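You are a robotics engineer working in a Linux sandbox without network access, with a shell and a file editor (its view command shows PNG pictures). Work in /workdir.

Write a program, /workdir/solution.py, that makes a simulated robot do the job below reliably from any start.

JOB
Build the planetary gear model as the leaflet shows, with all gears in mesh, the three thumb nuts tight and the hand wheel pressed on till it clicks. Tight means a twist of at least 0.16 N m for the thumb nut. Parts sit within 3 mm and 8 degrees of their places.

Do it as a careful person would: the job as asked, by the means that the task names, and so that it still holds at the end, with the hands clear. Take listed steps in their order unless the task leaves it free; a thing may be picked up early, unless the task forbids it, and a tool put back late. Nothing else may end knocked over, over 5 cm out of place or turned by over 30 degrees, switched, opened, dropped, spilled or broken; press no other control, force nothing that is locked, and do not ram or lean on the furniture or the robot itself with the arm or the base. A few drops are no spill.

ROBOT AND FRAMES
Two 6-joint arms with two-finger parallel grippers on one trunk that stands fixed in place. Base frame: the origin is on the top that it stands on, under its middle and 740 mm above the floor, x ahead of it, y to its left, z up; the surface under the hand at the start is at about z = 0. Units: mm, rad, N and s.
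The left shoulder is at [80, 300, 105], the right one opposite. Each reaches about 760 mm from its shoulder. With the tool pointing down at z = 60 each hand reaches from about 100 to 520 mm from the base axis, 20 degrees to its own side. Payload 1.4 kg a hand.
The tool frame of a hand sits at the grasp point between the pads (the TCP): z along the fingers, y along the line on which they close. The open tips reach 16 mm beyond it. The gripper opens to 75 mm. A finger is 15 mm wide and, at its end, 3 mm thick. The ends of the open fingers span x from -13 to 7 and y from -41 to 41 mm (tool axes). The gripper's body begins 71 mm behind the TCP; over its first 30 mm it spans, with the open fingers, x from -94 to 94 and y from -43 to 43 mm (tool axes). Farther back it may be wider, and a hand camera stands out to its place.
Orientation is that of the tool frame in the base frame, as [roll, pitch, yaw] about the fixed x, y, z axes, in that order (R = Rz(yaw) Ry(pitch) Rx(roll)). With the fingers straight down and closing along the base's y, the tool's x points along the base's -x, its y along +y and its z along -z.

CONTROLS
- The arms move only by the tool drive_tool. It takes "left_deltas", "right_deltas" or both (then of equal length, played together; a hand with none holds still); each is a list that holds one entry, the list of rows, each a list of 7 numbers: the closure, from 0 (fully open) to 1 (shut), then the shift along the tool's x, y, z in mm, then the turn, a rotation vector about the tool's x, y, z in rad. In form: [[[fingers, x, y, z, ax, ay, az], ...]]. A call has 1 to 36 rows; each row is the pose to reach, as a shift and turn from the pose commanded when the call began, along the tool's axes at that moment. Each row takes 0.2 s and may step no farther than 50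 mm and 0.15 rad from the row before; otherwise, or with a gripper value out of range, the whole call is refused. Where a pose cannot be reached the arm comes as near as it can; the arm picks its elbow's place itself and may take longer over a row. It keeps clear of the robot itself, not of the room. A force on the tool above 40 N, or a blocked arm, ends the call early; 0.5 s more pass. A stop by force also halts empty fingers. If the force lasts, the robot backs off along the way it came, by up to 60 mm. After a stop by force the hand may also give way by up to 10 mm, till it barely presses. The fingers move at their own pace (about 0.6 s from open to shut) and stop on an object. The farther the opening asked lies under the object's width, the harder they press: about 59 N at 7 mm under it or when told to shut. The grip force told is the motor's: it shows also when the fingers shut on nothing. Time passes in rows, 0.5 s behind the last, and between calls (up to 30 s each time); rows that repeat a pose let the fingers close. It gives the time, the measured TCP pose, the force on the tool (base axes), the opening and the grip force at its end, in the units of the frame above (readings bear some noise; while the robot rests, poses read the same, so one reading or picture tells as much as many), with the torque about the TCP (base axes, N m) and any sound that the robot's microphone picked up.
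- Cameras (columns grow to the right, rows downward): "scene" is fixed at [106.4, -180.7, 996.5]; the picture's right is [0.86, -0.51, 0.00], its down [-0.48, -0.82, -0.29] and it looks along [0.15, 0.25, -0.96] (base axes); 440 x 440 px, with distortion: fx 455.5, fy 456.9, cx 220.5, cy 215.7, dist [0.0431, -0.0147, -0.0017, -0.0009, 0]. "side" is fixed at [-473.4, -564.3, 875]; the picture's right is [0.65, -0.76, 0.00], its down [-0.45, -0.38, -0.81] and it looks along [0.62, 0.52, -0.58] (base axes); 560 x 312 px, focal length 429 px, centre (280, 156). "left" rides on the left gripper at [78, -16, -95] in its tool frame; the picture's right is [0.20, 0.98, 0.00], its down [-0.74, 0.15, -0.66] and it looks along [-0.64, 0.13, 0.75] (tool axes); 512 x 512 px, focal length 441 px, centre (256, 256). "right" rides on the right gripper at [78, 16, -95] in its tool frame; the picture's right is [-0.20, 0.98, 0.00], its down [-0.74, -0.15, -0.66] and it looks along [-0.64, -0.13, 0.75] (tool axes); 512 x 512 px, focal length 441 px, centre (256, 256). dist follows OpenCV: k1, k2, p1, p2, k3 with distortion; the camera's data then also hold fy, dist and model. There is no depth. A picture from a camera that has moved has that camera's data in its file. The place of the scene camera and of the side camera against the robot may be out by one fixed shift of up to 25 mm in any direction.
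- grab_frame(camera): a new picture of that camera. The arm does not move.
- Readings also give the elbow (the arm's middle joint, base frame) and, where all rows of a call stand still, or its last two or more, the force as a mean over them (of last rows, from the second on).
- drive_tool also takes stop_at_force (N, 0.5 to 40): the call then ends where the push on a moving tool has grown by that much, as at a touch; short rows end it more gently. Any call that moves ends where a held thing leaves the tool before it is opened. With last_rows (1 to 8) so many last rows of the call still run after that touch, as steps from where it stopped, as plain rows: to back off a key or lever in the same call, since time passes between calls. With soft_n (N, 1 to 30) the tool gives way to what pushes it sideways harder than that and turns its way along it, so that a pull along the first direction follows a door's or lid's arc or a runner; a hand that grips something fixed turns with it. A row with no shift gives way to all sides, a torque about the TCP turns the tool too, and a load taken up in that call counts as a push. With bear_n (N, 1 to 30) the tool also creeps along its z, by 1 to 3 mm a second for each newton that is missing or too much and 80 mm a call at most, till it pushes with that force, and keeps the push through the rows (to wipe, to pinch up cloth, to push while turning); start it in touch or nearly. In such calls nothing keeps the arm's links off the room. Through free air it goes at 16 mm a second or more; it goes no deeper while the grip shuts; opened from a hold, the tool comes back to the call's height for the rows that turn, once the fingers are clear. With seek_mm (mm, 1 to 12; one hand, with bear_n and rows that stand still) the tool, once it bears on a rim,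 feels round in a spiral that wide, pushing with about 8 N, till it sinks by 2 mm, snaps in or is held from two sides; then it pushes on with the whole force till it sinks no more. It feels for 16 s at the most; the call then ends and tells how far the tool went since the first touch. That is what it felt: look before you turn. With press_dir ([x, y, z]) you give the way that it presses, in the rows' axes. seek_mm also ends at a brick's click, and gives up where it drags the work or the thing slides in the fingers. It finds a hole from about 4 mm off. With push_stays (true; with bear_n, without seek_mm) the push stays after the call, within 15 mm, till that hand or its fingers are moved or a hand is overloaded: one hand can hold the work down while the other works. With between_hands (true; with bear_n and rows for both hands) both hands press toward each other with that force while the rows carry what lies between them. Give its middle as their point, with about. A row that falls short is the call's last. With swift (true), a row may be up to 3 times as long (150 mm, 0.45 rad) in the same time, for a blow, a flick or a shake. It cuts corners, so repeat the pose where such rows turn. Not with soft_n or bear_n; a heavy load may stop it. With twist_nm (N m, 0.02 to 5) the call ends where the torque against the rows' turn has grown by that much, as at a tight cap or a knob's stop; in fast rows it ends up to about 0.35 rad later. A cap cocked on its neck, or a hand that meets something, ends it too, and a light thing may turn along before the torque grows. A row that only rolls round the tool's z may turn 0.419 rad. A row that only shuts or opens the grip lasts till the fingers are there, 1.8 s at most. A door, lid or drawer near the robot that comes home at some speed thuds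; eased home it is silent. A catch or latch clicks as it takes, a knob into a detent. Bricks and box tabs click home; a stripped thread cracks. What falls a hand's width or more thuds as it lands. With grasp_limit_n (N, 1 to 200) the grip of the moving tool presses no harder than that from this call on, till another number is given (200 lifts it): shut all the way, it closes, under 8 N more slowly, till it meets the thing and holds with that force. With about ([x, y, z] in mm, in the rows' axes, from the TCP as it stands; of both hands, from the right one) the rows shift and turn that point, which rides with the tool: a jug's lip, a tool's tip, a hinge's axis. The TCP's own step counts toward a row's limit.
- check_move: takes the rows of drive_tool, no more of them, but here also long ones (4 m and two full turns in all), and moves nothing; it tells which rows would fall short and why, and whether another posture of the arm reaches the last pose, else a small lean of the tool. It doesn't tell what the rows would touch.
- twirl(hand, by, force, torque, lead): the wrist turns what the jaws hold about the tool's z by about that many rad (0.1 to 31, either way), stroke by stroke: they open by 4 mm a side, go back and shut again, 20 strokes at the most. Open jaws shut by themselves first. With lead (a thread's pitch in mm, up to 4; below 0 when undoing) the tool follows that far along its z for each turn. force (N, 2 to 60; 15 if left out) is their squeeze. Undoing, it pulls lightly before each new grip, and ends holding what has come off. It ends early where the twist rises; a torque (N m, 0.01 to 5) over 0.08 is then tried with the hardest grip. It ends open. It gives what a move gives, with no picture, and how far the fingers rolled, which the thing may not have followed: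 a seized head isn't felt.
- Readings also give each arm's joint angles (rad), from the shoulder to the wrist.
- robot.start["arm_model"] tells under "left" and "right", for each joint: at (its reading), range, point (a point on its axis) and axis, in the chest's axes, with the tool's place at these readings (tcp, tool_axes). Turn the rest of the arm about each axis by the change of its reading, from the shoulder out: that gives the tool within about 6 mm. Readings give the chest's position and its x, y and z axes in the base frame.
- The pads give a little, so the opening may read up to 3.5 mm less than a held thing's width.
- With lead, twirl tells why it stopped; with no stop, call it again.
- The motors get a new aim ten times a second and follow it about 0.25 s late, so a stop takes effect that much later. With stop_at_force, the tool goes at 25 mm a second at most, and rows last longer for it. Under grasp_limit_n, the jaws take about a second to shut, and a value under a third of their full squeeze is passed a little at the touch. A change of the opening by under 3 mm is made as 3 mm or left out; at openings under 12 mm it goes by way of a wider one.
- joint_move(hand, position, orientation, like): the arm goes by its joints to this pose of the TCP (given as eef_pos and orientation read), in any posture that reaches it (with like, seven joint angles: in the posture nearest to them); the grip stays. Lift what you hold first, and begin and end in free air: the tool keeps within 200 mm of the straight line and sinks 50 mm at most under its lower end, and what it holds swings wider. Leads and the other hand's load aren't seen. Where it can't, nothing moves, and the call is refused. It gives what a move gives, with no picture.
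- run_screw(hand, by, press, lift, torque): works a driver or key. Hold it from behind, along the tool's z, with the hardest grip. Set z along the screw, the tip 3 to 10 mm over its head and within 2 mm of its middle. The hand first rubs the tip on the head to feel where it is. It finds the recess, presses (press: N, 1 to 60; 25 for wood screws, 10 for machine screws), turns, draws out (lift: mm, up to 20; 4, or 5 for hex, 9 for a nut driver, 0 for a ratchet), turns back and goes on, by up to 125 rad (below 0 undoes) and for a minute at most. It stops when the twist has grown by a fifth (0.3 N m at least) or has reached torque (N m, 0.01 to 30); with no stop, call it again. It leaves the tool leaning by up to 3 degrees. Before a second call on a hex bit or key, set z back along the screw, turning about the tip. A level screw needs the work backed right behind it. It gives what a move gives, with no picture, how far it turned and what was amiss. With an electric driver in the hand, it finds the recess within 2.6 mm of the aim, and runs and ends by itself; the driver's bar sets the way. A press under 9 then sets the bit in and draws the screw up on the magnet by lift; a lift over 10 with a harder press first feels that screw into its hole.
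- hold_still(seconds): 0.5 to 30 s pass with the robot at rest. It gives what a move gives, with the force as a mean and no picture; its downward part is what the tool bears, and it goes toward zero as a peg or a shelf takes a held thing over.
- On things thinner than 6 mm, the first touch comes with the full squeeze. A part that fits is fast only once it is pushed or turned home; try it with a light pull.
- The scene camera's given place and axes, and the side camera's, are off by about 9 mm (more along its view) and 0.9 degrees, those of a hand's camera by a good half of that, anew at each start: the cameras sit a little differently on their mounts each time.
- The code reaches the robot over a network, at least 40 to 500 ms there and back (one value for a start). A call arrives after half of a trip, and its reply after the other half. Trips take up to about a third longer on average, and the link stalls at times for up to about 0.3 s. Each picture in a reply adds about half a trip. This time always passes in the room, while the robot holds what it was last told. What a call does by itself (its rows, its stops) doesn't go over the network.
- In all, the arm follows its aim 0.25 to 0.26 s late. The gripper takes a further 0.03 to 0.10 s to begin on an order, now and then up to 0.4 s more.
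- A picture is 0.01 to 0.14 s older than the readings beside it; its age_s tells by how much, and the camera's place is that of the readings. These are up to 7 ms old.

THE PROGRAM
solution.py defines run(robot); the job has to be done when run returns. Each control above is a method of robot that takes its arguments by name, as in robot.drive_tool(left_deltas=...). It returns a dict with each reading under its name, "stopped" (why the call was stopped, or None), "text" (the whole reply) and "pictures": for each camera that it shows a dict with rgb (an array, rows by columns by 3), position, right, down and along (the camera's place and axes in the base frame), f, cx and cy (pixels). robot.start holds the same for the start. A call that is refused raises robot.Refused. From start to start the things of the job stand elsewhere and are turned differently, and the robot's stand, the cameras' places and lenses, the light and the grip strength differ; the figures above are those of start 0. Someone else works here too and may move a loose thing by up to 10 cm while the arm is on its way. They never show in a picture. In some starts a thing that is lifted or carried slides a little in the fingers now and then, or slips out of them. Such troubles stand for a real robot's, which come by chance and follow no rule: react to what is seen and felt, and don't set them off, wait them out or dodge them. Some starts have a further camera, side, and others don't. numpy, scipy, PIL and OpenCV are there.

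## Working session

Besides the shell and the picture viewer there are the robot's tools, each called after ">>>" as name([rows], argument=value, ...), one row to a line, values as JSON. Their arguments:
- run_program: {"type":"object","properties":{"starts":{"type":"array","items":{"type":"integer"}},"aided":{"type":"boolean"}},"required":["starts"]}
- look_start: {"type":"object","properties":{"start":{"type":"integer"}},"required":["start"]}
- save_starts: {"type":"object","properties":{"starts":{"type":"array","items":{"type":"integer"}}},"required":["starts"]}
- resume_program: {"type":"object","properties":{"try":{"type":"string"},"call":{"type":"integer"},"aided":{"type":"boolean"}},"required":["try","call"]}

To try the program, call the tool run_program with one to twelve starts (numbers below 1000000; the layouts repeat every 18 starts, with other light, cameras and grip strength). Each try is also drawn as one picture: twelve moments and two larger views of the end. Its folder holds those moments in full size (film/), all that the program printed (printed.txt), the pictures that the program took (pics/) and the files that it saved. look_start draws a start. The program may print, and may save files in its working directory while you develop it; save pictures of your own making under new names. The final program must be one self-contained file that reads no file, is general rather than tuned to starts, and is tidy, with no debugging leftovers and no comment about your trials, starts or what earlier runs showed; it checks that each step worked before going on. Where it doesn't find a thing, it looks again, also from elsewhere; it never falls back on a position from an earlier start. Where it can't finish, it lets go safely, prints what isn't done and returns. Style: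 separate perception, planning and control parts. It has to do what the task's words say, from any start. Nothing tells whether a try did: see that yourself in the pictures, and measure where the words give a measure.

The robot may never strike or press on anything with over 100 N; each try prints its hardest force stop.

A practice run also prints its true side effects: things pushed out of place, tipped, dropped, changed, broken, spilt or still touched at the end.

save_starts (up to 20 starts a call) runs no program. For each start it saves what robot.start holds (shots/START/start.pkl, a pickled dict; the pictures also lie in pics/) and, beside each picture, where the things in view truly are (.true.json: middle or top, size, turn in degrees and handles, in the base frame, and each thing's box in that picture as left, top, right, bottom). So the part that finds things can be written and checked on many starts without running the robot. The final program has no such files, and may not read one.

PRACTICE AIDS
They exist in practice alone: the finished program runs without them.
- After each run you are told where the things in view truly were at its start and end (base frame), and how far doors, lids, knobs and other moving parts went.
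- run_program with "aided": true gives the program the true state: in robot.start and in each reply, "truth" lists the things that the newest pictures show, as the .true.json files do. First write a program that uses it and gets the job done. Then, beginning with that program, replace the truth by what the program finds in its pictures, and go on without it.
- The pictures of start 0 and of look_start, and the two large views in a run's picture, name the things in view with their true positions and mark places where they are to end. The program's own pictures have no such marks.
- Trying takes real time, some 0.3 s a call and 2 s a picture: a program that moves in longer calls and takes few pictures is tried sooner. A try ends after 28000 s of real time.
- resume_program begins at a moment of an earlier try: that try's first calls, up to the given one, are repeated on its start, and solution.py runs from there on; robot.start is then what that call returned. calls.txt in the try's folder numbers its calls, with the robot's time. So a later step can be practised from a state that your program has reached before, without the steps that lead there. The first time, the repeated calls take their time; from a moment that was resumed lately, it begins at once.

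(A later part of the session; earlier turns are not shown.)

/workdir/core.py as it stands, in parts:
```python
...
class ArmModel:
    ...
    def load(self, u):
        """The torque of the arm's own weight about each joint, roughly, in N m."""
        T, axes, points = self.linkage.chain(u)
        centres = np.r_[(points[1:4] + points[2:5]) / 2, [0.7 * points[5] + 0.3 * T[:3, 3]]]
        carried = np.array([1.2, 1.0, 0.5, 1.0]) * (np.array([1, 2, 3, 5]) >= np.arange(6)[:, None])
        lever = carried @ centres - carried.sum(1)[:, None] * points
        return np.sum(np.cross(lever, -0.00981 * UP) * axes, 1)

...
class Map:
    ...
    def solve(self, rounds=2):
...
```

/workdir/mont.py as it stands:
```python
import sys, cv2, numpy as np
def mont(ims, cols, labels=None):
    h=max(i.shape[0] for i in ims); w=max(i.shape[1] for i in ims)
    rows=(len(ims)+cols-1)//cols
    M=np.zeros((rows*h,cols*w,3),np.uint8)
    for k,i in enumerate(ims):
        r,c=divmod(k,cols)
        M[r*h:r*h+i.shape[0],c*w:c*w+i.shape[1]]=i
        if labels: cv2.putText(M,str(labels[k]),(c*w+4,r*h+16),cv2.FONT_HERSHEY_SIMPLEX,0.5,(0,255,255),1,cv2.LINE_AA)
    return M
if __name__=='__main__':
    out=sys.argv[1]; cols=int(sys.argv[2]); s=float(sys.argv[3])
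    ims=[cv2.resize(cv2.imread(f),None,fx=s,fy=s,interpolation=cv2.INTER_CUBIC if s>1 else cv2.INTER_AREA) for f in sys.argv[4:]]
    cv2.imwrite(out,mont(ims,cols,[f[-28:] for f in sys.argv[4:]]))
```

View /workdir/view/a.png

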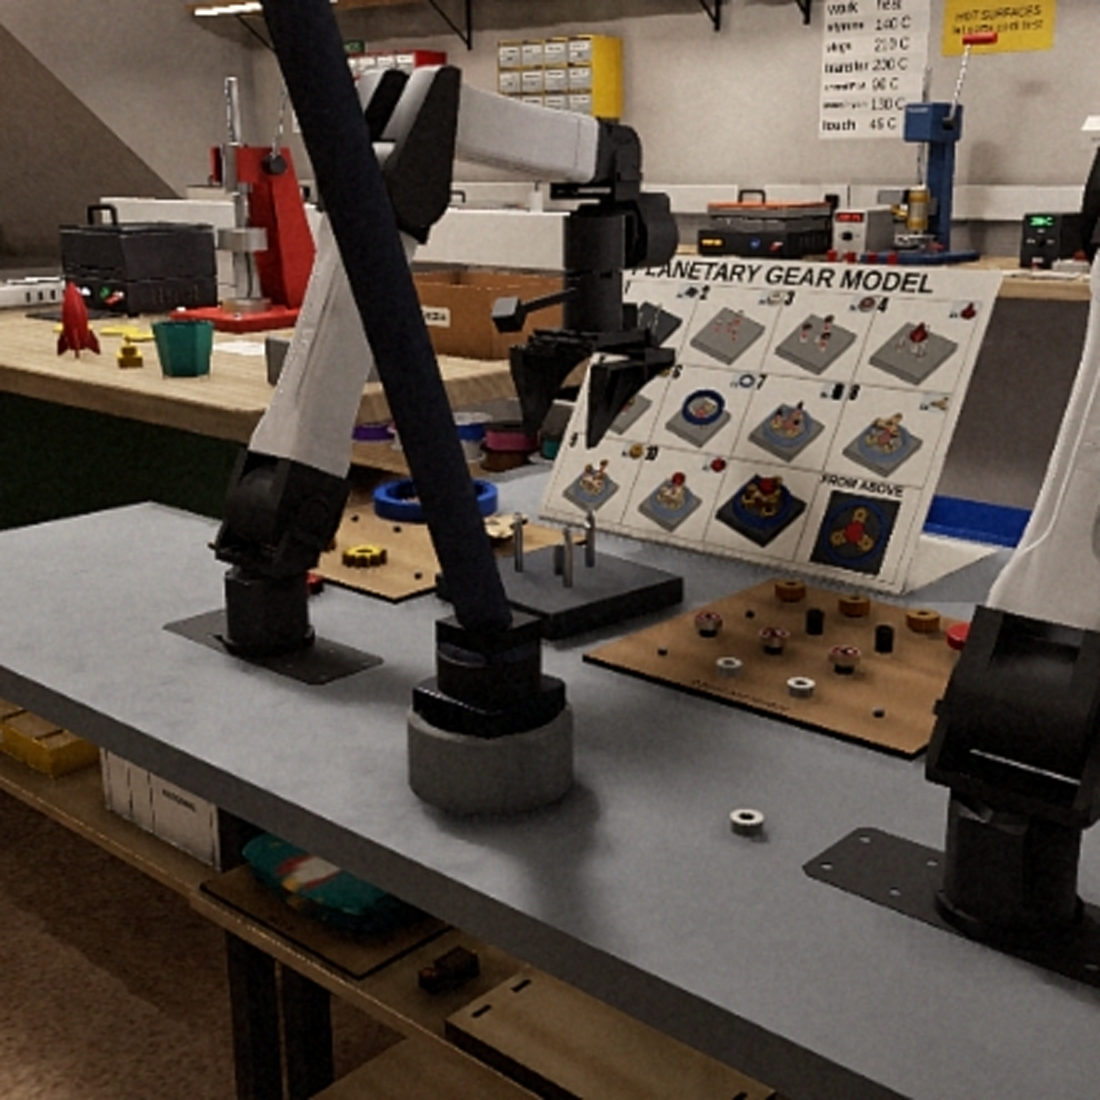

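View /workdir/view/b.png

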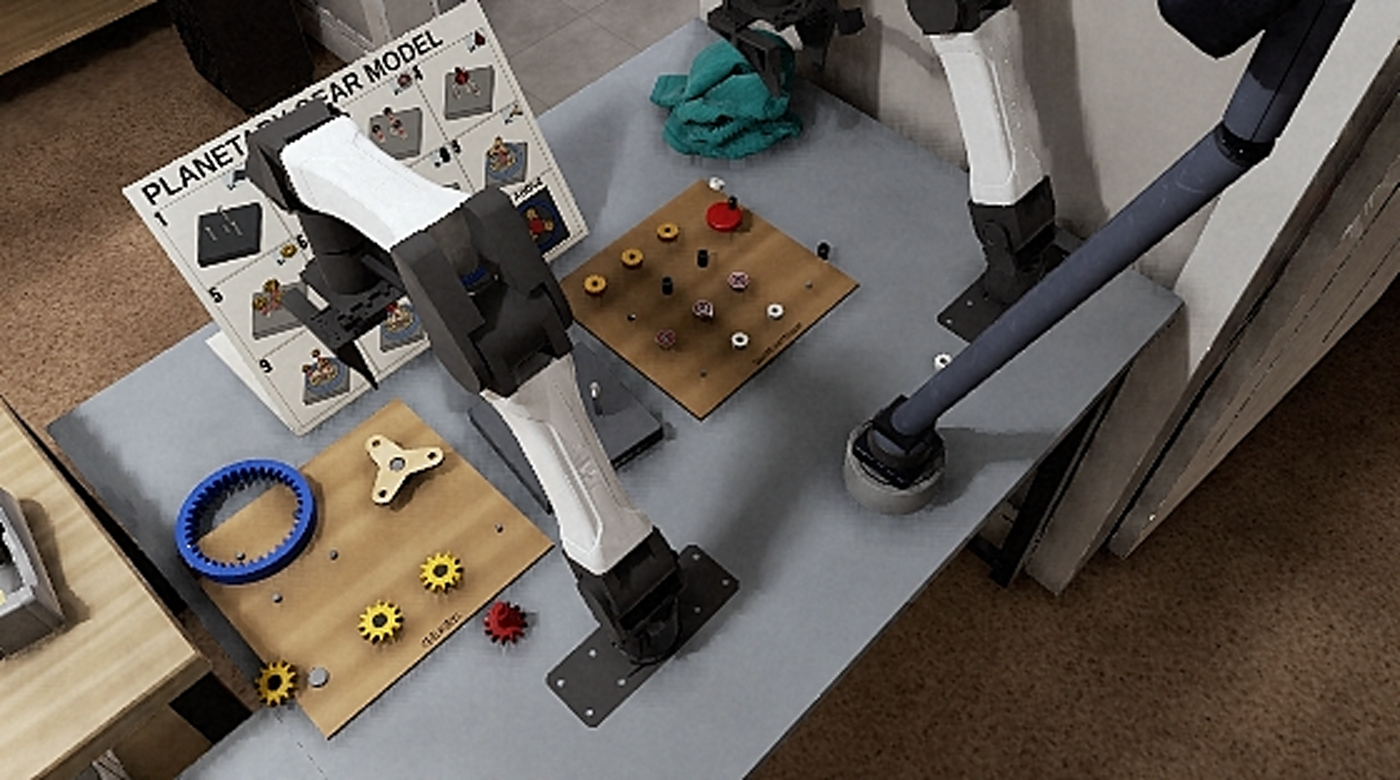

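```bash
cd /workdir && python3 - <<'E'
import json,numpy as np,cv2
np.set_printoptions(precision=0,suppress=True)
def rayof(c,uv):
    d=json.load(open(f'shots/12/pics/000_{c}.json')); uv=np.array(uv)/2.5
    K=np.array([[d['f'],0,d['cx']],[0,d.get('fy',d['f']),d['cy']],[0,0,1.]])
    x=cv2.undistortPoints(uv.reshape(1,1,2),K,np.array(d.get('dist',[0]*5),float)).ravel()
    v=x[0]*np.array(d['right'])+x[1]*np.array(d['down'])+np.array(d['along']); return np.array(d['position']),v/np.linalg.norm(v)
def tri(a,b):
    R=[rayof('scene',a),rayof('side',b)]; A=sum(np.eye(3)-np.outer(v,v) for p,v in R); B=sum((np.eye(3)-np.outer(v,v))@p for p,v in R); return np.linalg.solve(A,B)
print('TR',tri((1003,268),(470,-3)),'BR',tri((912,592),(588,236)),'BL',tri((540,517),(301,436)),'spacer',tri((746,818),(942,358)),'(48,-154,8)','board corner',tri((584,657),(702,417)))
for name,uv,z in (('TL',(123,189),280),('table far left',(48,428),0),('table far right',(700,18),0),('table near right',(1182,298),0),('wall foot',(1000,195),0),('rag',(730,100),30)):
    p,v=rayof('side',uv); print(name,p+v*(z-p[2])/v[2])
E
```

```text
TR [633.   9. 294.] BR [486.   1.  33.] BL [476. 414.  37.] spacer [  55. -139.   33.] (48,-154,8) board corner [192. 102.  33.]
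TL [631. 419. 280.]
table far left [704. 600.   0.]
table far right [ 718. -429.    0.]
table near right [ -82. -439.    0.]
wall foot [ 176. -432.    0.]
rag [ 530. -296.   30.]
```

```bash
cd /workdir && cat > o14.py <<'E'
import json,numpy as np,cv2
from mont import mont
from scipy.optimize import least_squares
from scipy.spatial.transform import Rotation
def cam(s,c):
    d=json.load(open(f'shots/{s}/pics/000_{c}.json')); t=json.load(open(f'shots/{s}/pics/000_{c}.true.json'))['things']
    K=np.array([[d['f'],0,d['cx']],[0,d.get('fy',d['f']),d['cy']],[0,0,1.]]); R0=np.array([d['right'],d['down'],d['along']]); p0=np.array(d['position']); D=np.array(d.get('dist',[0]*5),float)
    def proj(P,x): return cv2.projectPoints((np.array(P,float)-p0-x[:3])@R0.T,x[3:].copy(),np.zeros(3),K,D)[0][:,0]
    sm=[x for x in t if x['size'][0]<50]; P=[x['centre'] for x in sm]; uv=np.array([(np.array(x['box'][:2])+x['box'][2:])/2 for x in sm])
    x=least_squares(lambda x:np.r_[(proj(P,x)-uv).ravel(),x[:3]/15,x[3:]/.015],np.zeros(6),loss='soft_l1').x if len(sm)>3 else np.zeros(6)
    return lambda P:proj(P,x)
B={0:(330,148),1:(321,35),2:(333,55),3:(315,44),4:(314,42),5:(324,37),6:(320,42),7:(261,139),8:(333,-54),9:(330,145),10:(313,142),11:(314,50),12:(286,198),13:(317,53),14:(312,-53),15:(267,207),16:(320,-55),17:(320,-53)}
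if __name__=='__main__':
  ims=[]
  for s in range(18):
    im=cv2.imread(f'shots/{s}/pics/000_side.png'); im=cv2.resize(im,(560,312)) if im.shape[1]!=560 else im; pr=cam(s,'side'); b=np.r_[B[s],0]
    for P,col in (([(190,-210,0),(190,205,0),(340,205,268),(340,-210,268)],(0,0,255)),([(-380,-640,0),(420,-640,0)],(0,255,0)),([(400,410,117),(0,410,117),(0,700,117)],(255,0,255))):
        cv2.polylines(im,[pr(np.array(P)+b).astype(np.int32)],len(P)==4,col,1,cv2.LINE_AA)
    ims.append(im)
  cv2.imwrite('view/a.png',mont(ims,3,[str(s) for s in range(18)]))
E
python3 o14.py
```

```text
Traceback (most recent call last):
  File "/workdir/o14.py", line 16, in <module>
    im=cv2.imread(f'shots/{s}/pics/000_side.png'); im=cv2.resize(im,(560,312)) if im.shape[1]!=560 else im; pr=cam(s,'side'); b=np.r_[B[s],0]
                                                                                                               ~~~^^^^^^^^^^
  File "/workdir/o14.py", line 9, in cam
    sm=[x for x in t if x['size'][0]<50]; P=[x['centre'] for x in sm]; uv=np.array([(np.array(x['box'][:2])+x['box'][2:])/2 for x in sm])
                                                                                              ~^^^^^^^
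KeyError: 'box'
```

```bash
cd /workdir && ls && wc -l src/*.py && cat mode.txt && cat src/10*.py
```

```text
__pycache__
an1.py
an2.py
base0.py
build.py
c1.py
case.py
chk.pkl
chk2.pkl
conv.py
core.py
crop.py
d1.py
d2.py
d3.py
det.pkl
dev.py
devlib.py
dv.py
ed.py
err0.py
exp.py
fing.pkl
fing0.py
fing1.py
fit1.py
geo0.py
geo1.py
hooks.py
kin0.py
lg.sh
lint.py
m1.py
m2.py
mode.txt
mont.py
mot.pkl
o.txt
o1.py
o10.py
o11.py
o12.py
o13.py
o14.py
o2.py
o3.py
o4.py
o5.py
o6.py
o7.py
o8.py
o9.py
obs.pkl
off.py
old
ov.py
ovc.py
p1.pkl
pics
resume.txt
runs
sc1.py
self_all.pkl
selfp.npy
shots
solution.py
src
start0
sv.py
t1.py
t2.py
t3.py
t4.py
t5.py
t6.py
t7.py
t8.py
t9.py
tri.py
truth.py
view
vis0.py
    14 src/00_head.py
   156 src/10_geometry.py
   336 src/20_shapes.py
   433 src/30_vision.py
   221 src/40_map.py
   289 src/45_scene.py
   317 src/50_plan.py
   260 src/60_hand.py
   155 src/70_survey.py
   397 src/80_job.py
  2578 total
raw

# ======================================================================
# Geometry
# ======================================================================

PI = np.pi
UP = np.array([0.0, 0.0, 1.0])
POINTING_DOWN = np.diag([-1.0, 1.0, -1.0])
norm = np.linalg.norm


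def rotation(vector):
    return cv2.Rodrigues(np.array(vector, float))[0]


def rotation_vector(R):
    return Rotation.from_matrix(R).as_rotvec()


def rx(a):
    return rotation((a, 0, 0))


def ry(a):
    return rotation((0, a, 0))


def rz(a):
    return rotation((0, 0, a))


def pose(R=None, p=(0, 0, 0)):
    T = np.eye(4)
    if R is not None:
        T[:3, :3] = R
    T[:3, 3] = p
    return T


def shift(x=0.0, y=0.0, z=0.0):
    return pose(p=(x, y, z))


def inverse(T):
    return pose(T[:3, :3].T, -T[:3, :3].T @ T[:3, 3])


def apply(T, points):
    return np.asarray(points, float) @ T[:3, :3].T + T[:3, 3]


def from_twist(x):
    return pose(rotation(x[3:]), x[:3])


def to_twist(T):
    return np.r_[T[:3, 3], rotation_vector(T[:3, :3])]


def skew(v):
    return np.array([[0, -v[2], v[1]], [v[2], 0, -v[0]], [-v[1], v[0], 0]])


def adjoint(T):
    """Turns a small twist in the frame T into one in T's parent frame."""
    A = np.zeros((6, 6))
    A[:3, :3] = A[3:, 3:] = T[:3, :3]
    A[:3, 3:] = skew(T[:3, 3]) @ T[:3, :3]
    return A


def wrap(angle, period=2 * PI):
    return (angle + period / 2) % period - period / 2


def bearing_of(v):
    return np.arctan2(v[1], v[0])


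def yaw_of(T):
    return bearing_of(T[:3, 0])


def tilt_of(T):
    return np.arccos(np.clip(T[2, 2], -1, 1))


def ray(angle):
    return np.array([np.cos(angle), np.sin(angle), 0.0])


def tool_axes(heading, lean=0.0, roll=0.0):
    """Fingers down; the camera looks toward `heading`, and the tips lean that way by `lean`."""
    return rz(heading) @ ry(-lean) @ rx(roll) @ POINTING_DOWN


def information(*sigmas):
    return np.diag(1 / np.square(sigmas))


class Linkage:
    """Closed-form kinematics of an arm: turns about z, y, y, y, x and z."""

    def __init__(self, model, chest):
        joints = [0, 1, 3, 4, 5, 6]
        point = np.array(model["point"])[joints] + chest
        axis = np.array(model["axis"])[joints]
        tool = pose(Rotation.from_matrix(np.array(model["tool_axes"]).T).as_matrix(), np.array(model["tcp"]) + chest)
        wrist = point[5] + axis[5] * ((point[4] - point[5]) @ axis[5])
        self.foot = np.r_[point[0, :2], point[1, 2]]
        self.collar = norm(point[1] - self.foot)
        self.lengths = norm([point[2] - point[1], point[3] - point[2], wrist - point[3]], axis=1)
        self.hand = tool[:3, :3].T @ (tool[:3, 3] - wrist)
        sense = np.sign(np.sum(self.chain(self.angles(tool))[1] * axis, 1))
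        travel = (np.array(model["range"])[joints] - np.array(model["at"])[joints, None]) * sense[:, None]
        self.low, self.high = (self.angles(tool)[:, None] + np.sort(travel)).T

    def chain(self, u, stretch=0.0):
        """The tool's pose, the joints' axes and a point on each of them."""
        upper, fore, neck = self.lengths + stretch
        out, side = ray(u[0]), ray(u[0] + PI / 2)
        pitch = np.cumsum(u[1:4])
        along = np.outer(np.cos(pitch), out) - np.outer(np.sin(pitch), UP)
        shoulder = self.foot + self.collar * out
        elbow = shoulder + upper * along[0]
        knuckle = elbow + fore * along[1]
        R = rz(u[0]) @ ry(pitch[2])
        wrist = knuckle - neck * R[:, 2]
        R = R @ rx(u[4]) @ rz(u[5])
        axes = np.array([UP, side, side, side, along[2], R[:, 2]])
        R = R @ POINTING_DOWN
        return pose(R, wrist + R @ self.hand), axes, np.array([self.foot, shoulder, elbow, knuckle, wrist, wrist])

    def angles(self, T, stretch=0.0):
        """Joint angles for a pose of the tool, or None if it is too far away."""
        upper, fore, neck = self.lengths + stretch
        wrist = T[:3, 3] - T[:3, :3] @ self.hand - self.foot
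        turn = bearing_of(wrist)
        M = rz(-turn) @ T[:3, :3] @ POINTING_DOWN
        pitch = np.arctan2(M[0, 2], M[2, 2])
        x = np.hypot(wrist[0], wrist[1]) - self.collar + neck * np.sin(pitch)
        z = wrist[2] + neck * np.cos(pitch)
        cosine = (x * x + z * z - upper ** 2 - fore ** 2) / (2 * upper * fore)
        if abs(cosine) > 1:
            return None
        bend = np.arccos(cosine)
        lift = -np.arctan2(z, x) - np.arctan2(fore * np.sin(bend), upper + fore * cosine)
        return np.array([turn, lift, bend, pitch - lift - bend,
                         -np.arcsin(np.clip(M[1, 2], -1, 1)), np.arctan2(M[1, 0], M[1, 1])])

    def margin(self, u):
        """How far the joints are from their ends and from a stretched elbow."""
        if u is None:
            return -1.0
        return min((u - self.low).min(), (self.high - u).min(), (u[2] - 0.35) / 2)
```

```bash
cd /workdir && cat src/45*.py
```

```text
def trust(thing):
    """The evidence that a part is where the map has it."""
    return sum(max(score - 0.5, -0.12) for score in thing.scores.values())


class Floor:
    """What the table top looks like from above: bare, covered by a wooden board, or neither."""
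    ORIGIN, GRAIN, SIZE = np.array([-60.0, -700.0]), 3.0, (240, 480)

    def __init__(self):
        self.votes = np.zeros((3, *self.SIZE), np.float32)
        self.points = np.dstack([*np.indices(self.SIZE) * self.GRAIN + self.ORIGIN[:, None, None], np.full(self.SIZE, 4.0)])

    def add(self, view):
        points = apply(inverse(view.camera), self.points)
        uv = view.picture.project(points)
        weight = view.picture.shows(uv) * (points[..., 2] > 20) * ramp(norm(points, axis=2), 450, 200) ** 2
        r, g, b = np.moveaxis(sample(view.picture.image, uv), 2, 0) + 1
        wood = (b / r < 0.7) & (g / r < 0.9) & (g / r > 0.55) & (r > 35)
        bare = (np.abs(b / r - 1) < 0.22) & (np.abs(g / r - 1) < 0.14) & (r > 45)
        self.votes += weight * np.array([bare, wood, ~(wood | bare)])

    def at(self, grid, points):
        cells = np.clip(np.round((np.asarray(points)[..., :2] - self.ORIGIN) / self.GRAIN).astype(int), 0, np.array(self.SIZE) - 1)
        return grid[cells[..., 0], cells[..., 1]]

    def heights(self):
        wood = np.uint8(self.votes[1] > self.votes[0])
        wood = cv2.morphologyEx(cv2.morphologyEx(wood, cv2.MORPH_OPEN, np.ones((3, 3))), cv2.MORPH_CLOSE, np.ones((13, 13)))
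        return 6.0 * cv2.morphologyEx(wood, cv2.MORPH_OPEN, np.ones((17, 17)))

    def coverage(self):
        return cv2.blur(np.minimum(self.votes.sum(0), 1), (41, 41))

    def room(self):
        """The distance from each cell to the nearest one that is not bare table."""
        bare = np.uint8(self.votes[0] > self.votes[1] + self.votes[2])
        return self.GRAIN * cv2.distanceTransform(cv2.morphologyEx(bare, cv2.MORPH_CLOSE, np.ones((2, 2))), cv2.DIST_L2, 3)


class Room:
    """What stands round the work: the bench to its left, the leaflet behind it, the wall to its right, the robot's mast."""
    MAST = 55.0             # how near to its axis a hand may come

    def __init__(self):
        self.middle = self.bench = None
        self.doubt = 22.0       # how far the bench may be from where it is taken to be

    def place(self, base):
        self.middle, self.bench = base[:2], shift(base[0], base[1] + 410, Bench.top)

    def find_bench(self, views):
        spread = np.diag([16, 12, 1, 0.003, 0.003, 0.03]) ** 2
        fits = [(fit_shape(v.picture, Bench(), inverse(v.camera) @ self.bench, spread), v) for v in views
                if norm(v.camera[:2, 3] - self.bench[:2, 3]) < 260]
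        fits = [(fit, v) for fit, v in fits if fit.seen > 0.35 and fit.score > 0.25]
        if fits:
            fit, view = max(fits, key=lambda item: item[0].score)
            self.bench, self.doubt = view.camera @ fit.pose, 3.0

    def gap(self, points):
        """How far these points keep from all this."""
        mast = norm(points[:, :2], axis=1) - self.MAST
        if self.middle is None:
            return mast.min()
        x, y, z = (apply(inverse(self.bench), points) + (self.doubt, self.doubt, 0)).T
        bench, upon_bench = np.max([-x, -y, z], 0), np.max([55 - x, 30 - y, z - 150], 0)
        x, y, z = (points - (*self.middle, 0)).T
        return np.min([mast, bench, upon_bench, np.maximum(200 + 0.2 * z - x, np.abs(y - 50) - 240), y + 600])

    def overlap(self, point, radius):
        """How far a circle round a point has to move to the right to be clear of the bench."""
        if self.middle is None:
            return 0.0
        x, y, _ = apply(inverse(self.bench), point) + self.doubt
        return max(0.0, y + np.sqrt(radius ** 2 - min(x, 0) ** 2)) if x > -radius else 0.0


class Scene:
    """Keeps track of the base and of the loose parts through the views of both hands."""

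    def __init__(self, arms):
        self.map, self.floor, self.room = Map(arms), Floor(), Room()
        self.model, self.base = Base(), None
        self.greys = {}         # for each calibrated arm, the colours in which its camera saw the slate
        self.misses = []        # places at which a part was not there to be taken

    @property
    def parts(self):
        return [thing for thing in self.map.things if thing is not self.base]

    def bodies(self, but=None):
        """Everything known to stand about, as (shape, pose)."""
        return [(t.shape, t.pose) for t in self.map.things if t is not but and (t is self.base or trust(t) > 0)]

    def in_front(self, view, but=None, extra=()):
        """The bodies near a view's line of sight, in the camera's frame."""
        back = inverse(view.camera)
        bodies = [(shape, back @ T) for shape, T in [*self.bodies(but), *extra]]
        return [(shape, T) for shape, T in bodies if T[2, 3] > 0 and (np.abs(T[:2, 3]) < 0.6 * T[2, 3] + 1.5 * shape.radius).all()]

    def track(self, view, thing, extra=(), least=0.6):
        """Fits a known thing where it should be in a view. None if it is not in sight."""
        T = inverse(view.camera) @ thing.pose
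        if norm(T[:3, 3]) > min(600 if thing is self.base else 430, (view.camera[2, 3] - thing.position[2]) / 0.3):
            return None
        others = self.in_front(view, thing, extra)
        if view.picture.visible(thing.shape, T, others)[1] < least:
            return None
        slack = (0.5, 0.5, 0.5, 0, 0, 0) if thing is self.base else (1.5, 1.5, 1.5, 0.01, 0.01, 0.01)
        return fit_shape(view.picture, thing.shape, T, 4 * self.map.doubt(view, thing) + np.diag(slack) ** 2, others)

    def observe(self, view, extra=(), parts=None, shaded=None):
        """Refines the map with what a view shows of the base and of these parts (of all, if none are named).

        `shaded` is a part right under the hand, of which fainter edges will do."""
        if view not in self.map.views:
            self.map.views.append(view)
        if view.arm not in self.greys and not self.calibrate(view):
            return
        for group in ([self.base], self.parts if parts is None else parts):
            for thing in (t for t in group if t not in view.fits):
                fit = self.track(view, thing, extra, 0.2 if thing is self.base else 0.35 if thing.shape.radius > 40 else 0.6)
                if fit:
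                    thing.scores[view.number] = fit.score
                    if fit.score > (0.35 if thing in (self.base, shaded) else 0.48):
                        view.fits[thing] = fit
            self.map.solve(1)
        if self.base in view.fits and not self.model.mounted:
            self.balance(view)

    def calibrate(self, view):
        """Ties an arm to the map by a first sight of the base."""
        fit = find_base(view.picture, view.camera, self.model, loose=True)
        if fit:
            self.base = self.base or self.map.add(self.model, view.camera @ fit.pose)
            view.fits[self.base], self.greys[view.arm] = fit, []
            self.map.solve(4)
            self.room.place(self.base.position)
        return fit is not None

    def refind_base(self, view, extra=(), anywhere=False):
        """Looks for a base that has been moved: close by, or anywhere in the view. Tells whether it is found."""
        others = self.in_front(view, self.base, extra)
        spread = (8, 8, 1, 0.005, 0.005, 0.08)
        fit = fit_shape(view.picture, self.model, inverse(view.camera) @ self.base.pose, np.diag(spread) ** 2, others)
        if fit.score < 0.38 and anywhere:
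            fit = find_base(view.picture, view.camera, self.model, False, others) or fit
        if fit.score < 0.38 or fit.seen < 0.2:
            return False
        view.fits[self.renew(self.base, spread, view.camera @ fit.pose)] = fit
        self.map.views += [view] * (view not in self.map.views)
        self.map.solve(2)
        return True

    def balance(self, view):
        uv = view.picture.project(apply(view.fits[self.base].pose, arc(58, 0, 10)[:, :3]))
        uv = uv[view.picture.shows(uv)]
        if len(uv) > 15:
            grey = np.median(sample(view.picture.rgb, uv[None])[0], 0) + 1.0
            self.greys[view.arm].append(grey / grey.mean())
            view.arm.balance = 1 / np.median(self.greys[view.arm], 0)

    def explore(self, view, shapes, raised=0.0, tumbled=False):
        """Adds the parts of these shapes that a view shows and the map lacks: on the table, or raised on the base."""
        def wanted(shape, T):
            known = any(t.shape is shape and norm(t.position[:2] - T[:2, 3]) < 1.5 * shape.radius for t in self.parts)
            supported = not raised or norm(T[:2, 3] - self.base.position[:2]) < 100
            resting = -10 < shape.lowest(T) - raised < 32 and (tumbled or tilt_of(T) < 0.8)
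            return not known and supported and resting and -50 < T[0, 3] < 600 and self.room.gap(T[None, :3, 3]) > -self.room.doubt

        for shape, fit in detect(view.picture, view.camera, shapes, wanted, self.in_front(view), raised, tumbled):
            thing = self.map.add(shape, view.camera @ fit.pose, (10, 10, 10, 0.2, 0.2, 0.2))
            thing.scores[view.number], view.fits[thing] = fit.score, fit
        self.map.solve(2)

    def reorient(self, thing, views):
        """Tries a part in all the ways it can lie against these views together, and enters it anew if another is better."""
        shape, middle = thing.shape, apply(thing.pose, thing.shape.middle)
        sights = [(view.picture, inverse(view.camera), self.in_front(view, thing)) for view in views]

        def merit(T):
            return sum(picture.slide(shape, back @ T, 3, others)[0] for picture, back, others in sights)

        best = max((shape.centred(R, middle) for R in shape.orientations()), key=merit)
        if len(views) > 1 and merit(best) > merit(thing.pose):
            self.discard(thing)
            self.map.add(shape, best, (2, 2, 2, 0.07, 0.07, 0.07))

    def note_part(self, shape, T):
        """Enters a part that a hand has left at T."""
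        self.map.add(shape, T, (2, 2, 1, 0.01, 0.01, 0.03)).scores[None] = 1.5
        self.map.solve(1)

    def missed(self, thing):
        """How often a hand has failed to take a part at this place."""
        return sum(norm(place[:2] - thing.position[:2]) < 8 for place in self.misses)

    def discard(self, thing):
        for view in self.map.views:
            view.fits.pop(thing, None)
        self.map.remove(thing)

    def weed(self):
        """Checks all parts against all open views, and drops those that these do not bear out."""
        for _ in range(2):
            for view in self.map.views:
                self.observe(view)
                view.picture.forget()
            kept = []
            for thing in sorted(self.parts, key=trust, reverse=True):
                clash = any(max(t.shape.radius, thing.shape.radius) < 25 and norm(t.position - thing.position)
                            < 0.8 * (t.shape.radius + thing.shape.radius) for t in kept)
                if trust(thing) > 0 and not clash:
                    kept.append(thing)
                else:
                    self.discard(thing)

    def settle(self):
        """Notes what the open views show of the table top, and closes them."""
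        for view in self.map.views:
            if view.arm in self.greys:
                self.floor.add(view)
                view.picture.forget()
        self.map.fold()

    def renew(self, thing, spread, T=None):
        """Allows for a thing having been moved by about this much, or to T. Gives its new entry in the map."""
        new = self.map.add(thing.shape, thing.pose if T is None else T, spread)
        new.scores = dict(thing.scores)
        self.base = new if thing is self.base else self.base
        self.map.remove(thing)
        return new

    def fit_held(self, view, load):
        """Measures how a part lies in the fingers; it may have slid since it was taken."""
        back, others = inverse(view.arm.mount), self.in_front(view)
        others = [(shape, T) for shape, T in others if shape is self.model]
        to_part = adjoint(pose(load.expected[:3, :3].T))
        firm, slid = (to_part @ np.diag(s) ** 2 @ to_part.T for s in ((0.8, 0.5, 0.7, 0.008, 0.02, 0.05), (4, 1, 4, 0.03, 0.15, 0.15)))
        fit = fit_shape(view.picture, load.shape, back @ load.expected, firm, others, shaded=True)
        other = fit_shape(view.picture, load.shape, back @ load.pose, slid, others, shaded=True)
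        if other.score > fit.score + 0.05:
            fit, load.expected = other, view.arm.mount @ other.pose
        if fit.score > 0.28:
            load.pose = view.arm.mount @ fit.pose
        return fit

    def fit_mounted(self, view, shape, seat, extra=(), turn=0.02, lift=1.0):
        """Fits a part near a seat on the base. Gives its pose in the base's frame, and the fit."""
        rest = Base()
        rest.mounted = [(s, T) for s, T in self.model.mounted if s is not shape or norm(T[:3, 3] - seat[:3, 3]) > 1]
        base = inverse(view.camera) @ self.base.pose
        others = [(rest, base)] + [(s, inverse(view.camera) @ T) for s, T in extra]
        doubt = np.diag([0.6, 0.6, lift, 0.02 * lift, 0.02 * lift, turn]) ** 2
        fit = fit_shape(view.picture, shape, base @ seat, doubt, others, shaded=True)
        return inverse(base) @ fit.pose, fit

    def find_on_pin(self, view, shape, seat, top):
        """The pose, in the base's frame, of a part that is on its pin at any height up to `top`. None if it is not seen."""
        best, least = None, 0.36
        for z in np.arange(0, top - seat[2, 3] + 2, 3):
            T, fit = self.fit_mounted(view, shape, shift(z=z) @ seat, turn=0.15, lift=1.5)
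            if fit.score > least and fit.seen > 0.25:
                best, least = pose(rz(yaw_of(T)), (*seat[:2, 3], T[2, 3])), fit.score + 0.06 * (z == 0)
        return best

    def fit_gears(self, view, extra=()):
        """Measures how the mounted gears are turned. Gives the seats of those in view, each with whether its gear is on it."""
        seats = []
        for k, (shape, T) in enumerate(self.model.mounted):
            if shape in (SUN, PLANET):
                found, fit = self.fit_mounted(view, shape, T, extra, turn=0.15, lift=0.3)
                if fit.score > 0.4 and fit.seen > 0.2:
                    self.model.mounted[k] = shape, pose(rz(yaw_of(found)), T[:3, 3])
                if fit.seen > 0.35 and shape is PLANET:
                    seats.append((k, fit.score > 0.28 and found[2, 3] < T[2, 3] + 1.3))
        return seats


@dataclass
class Load:
    """A part in a hand: its pose in the tool's frame as measured, and as the grasp lets one expect."""
    shape: Shape
    pose: np.ndarray
    expected: np.ndarray
    width: float
```

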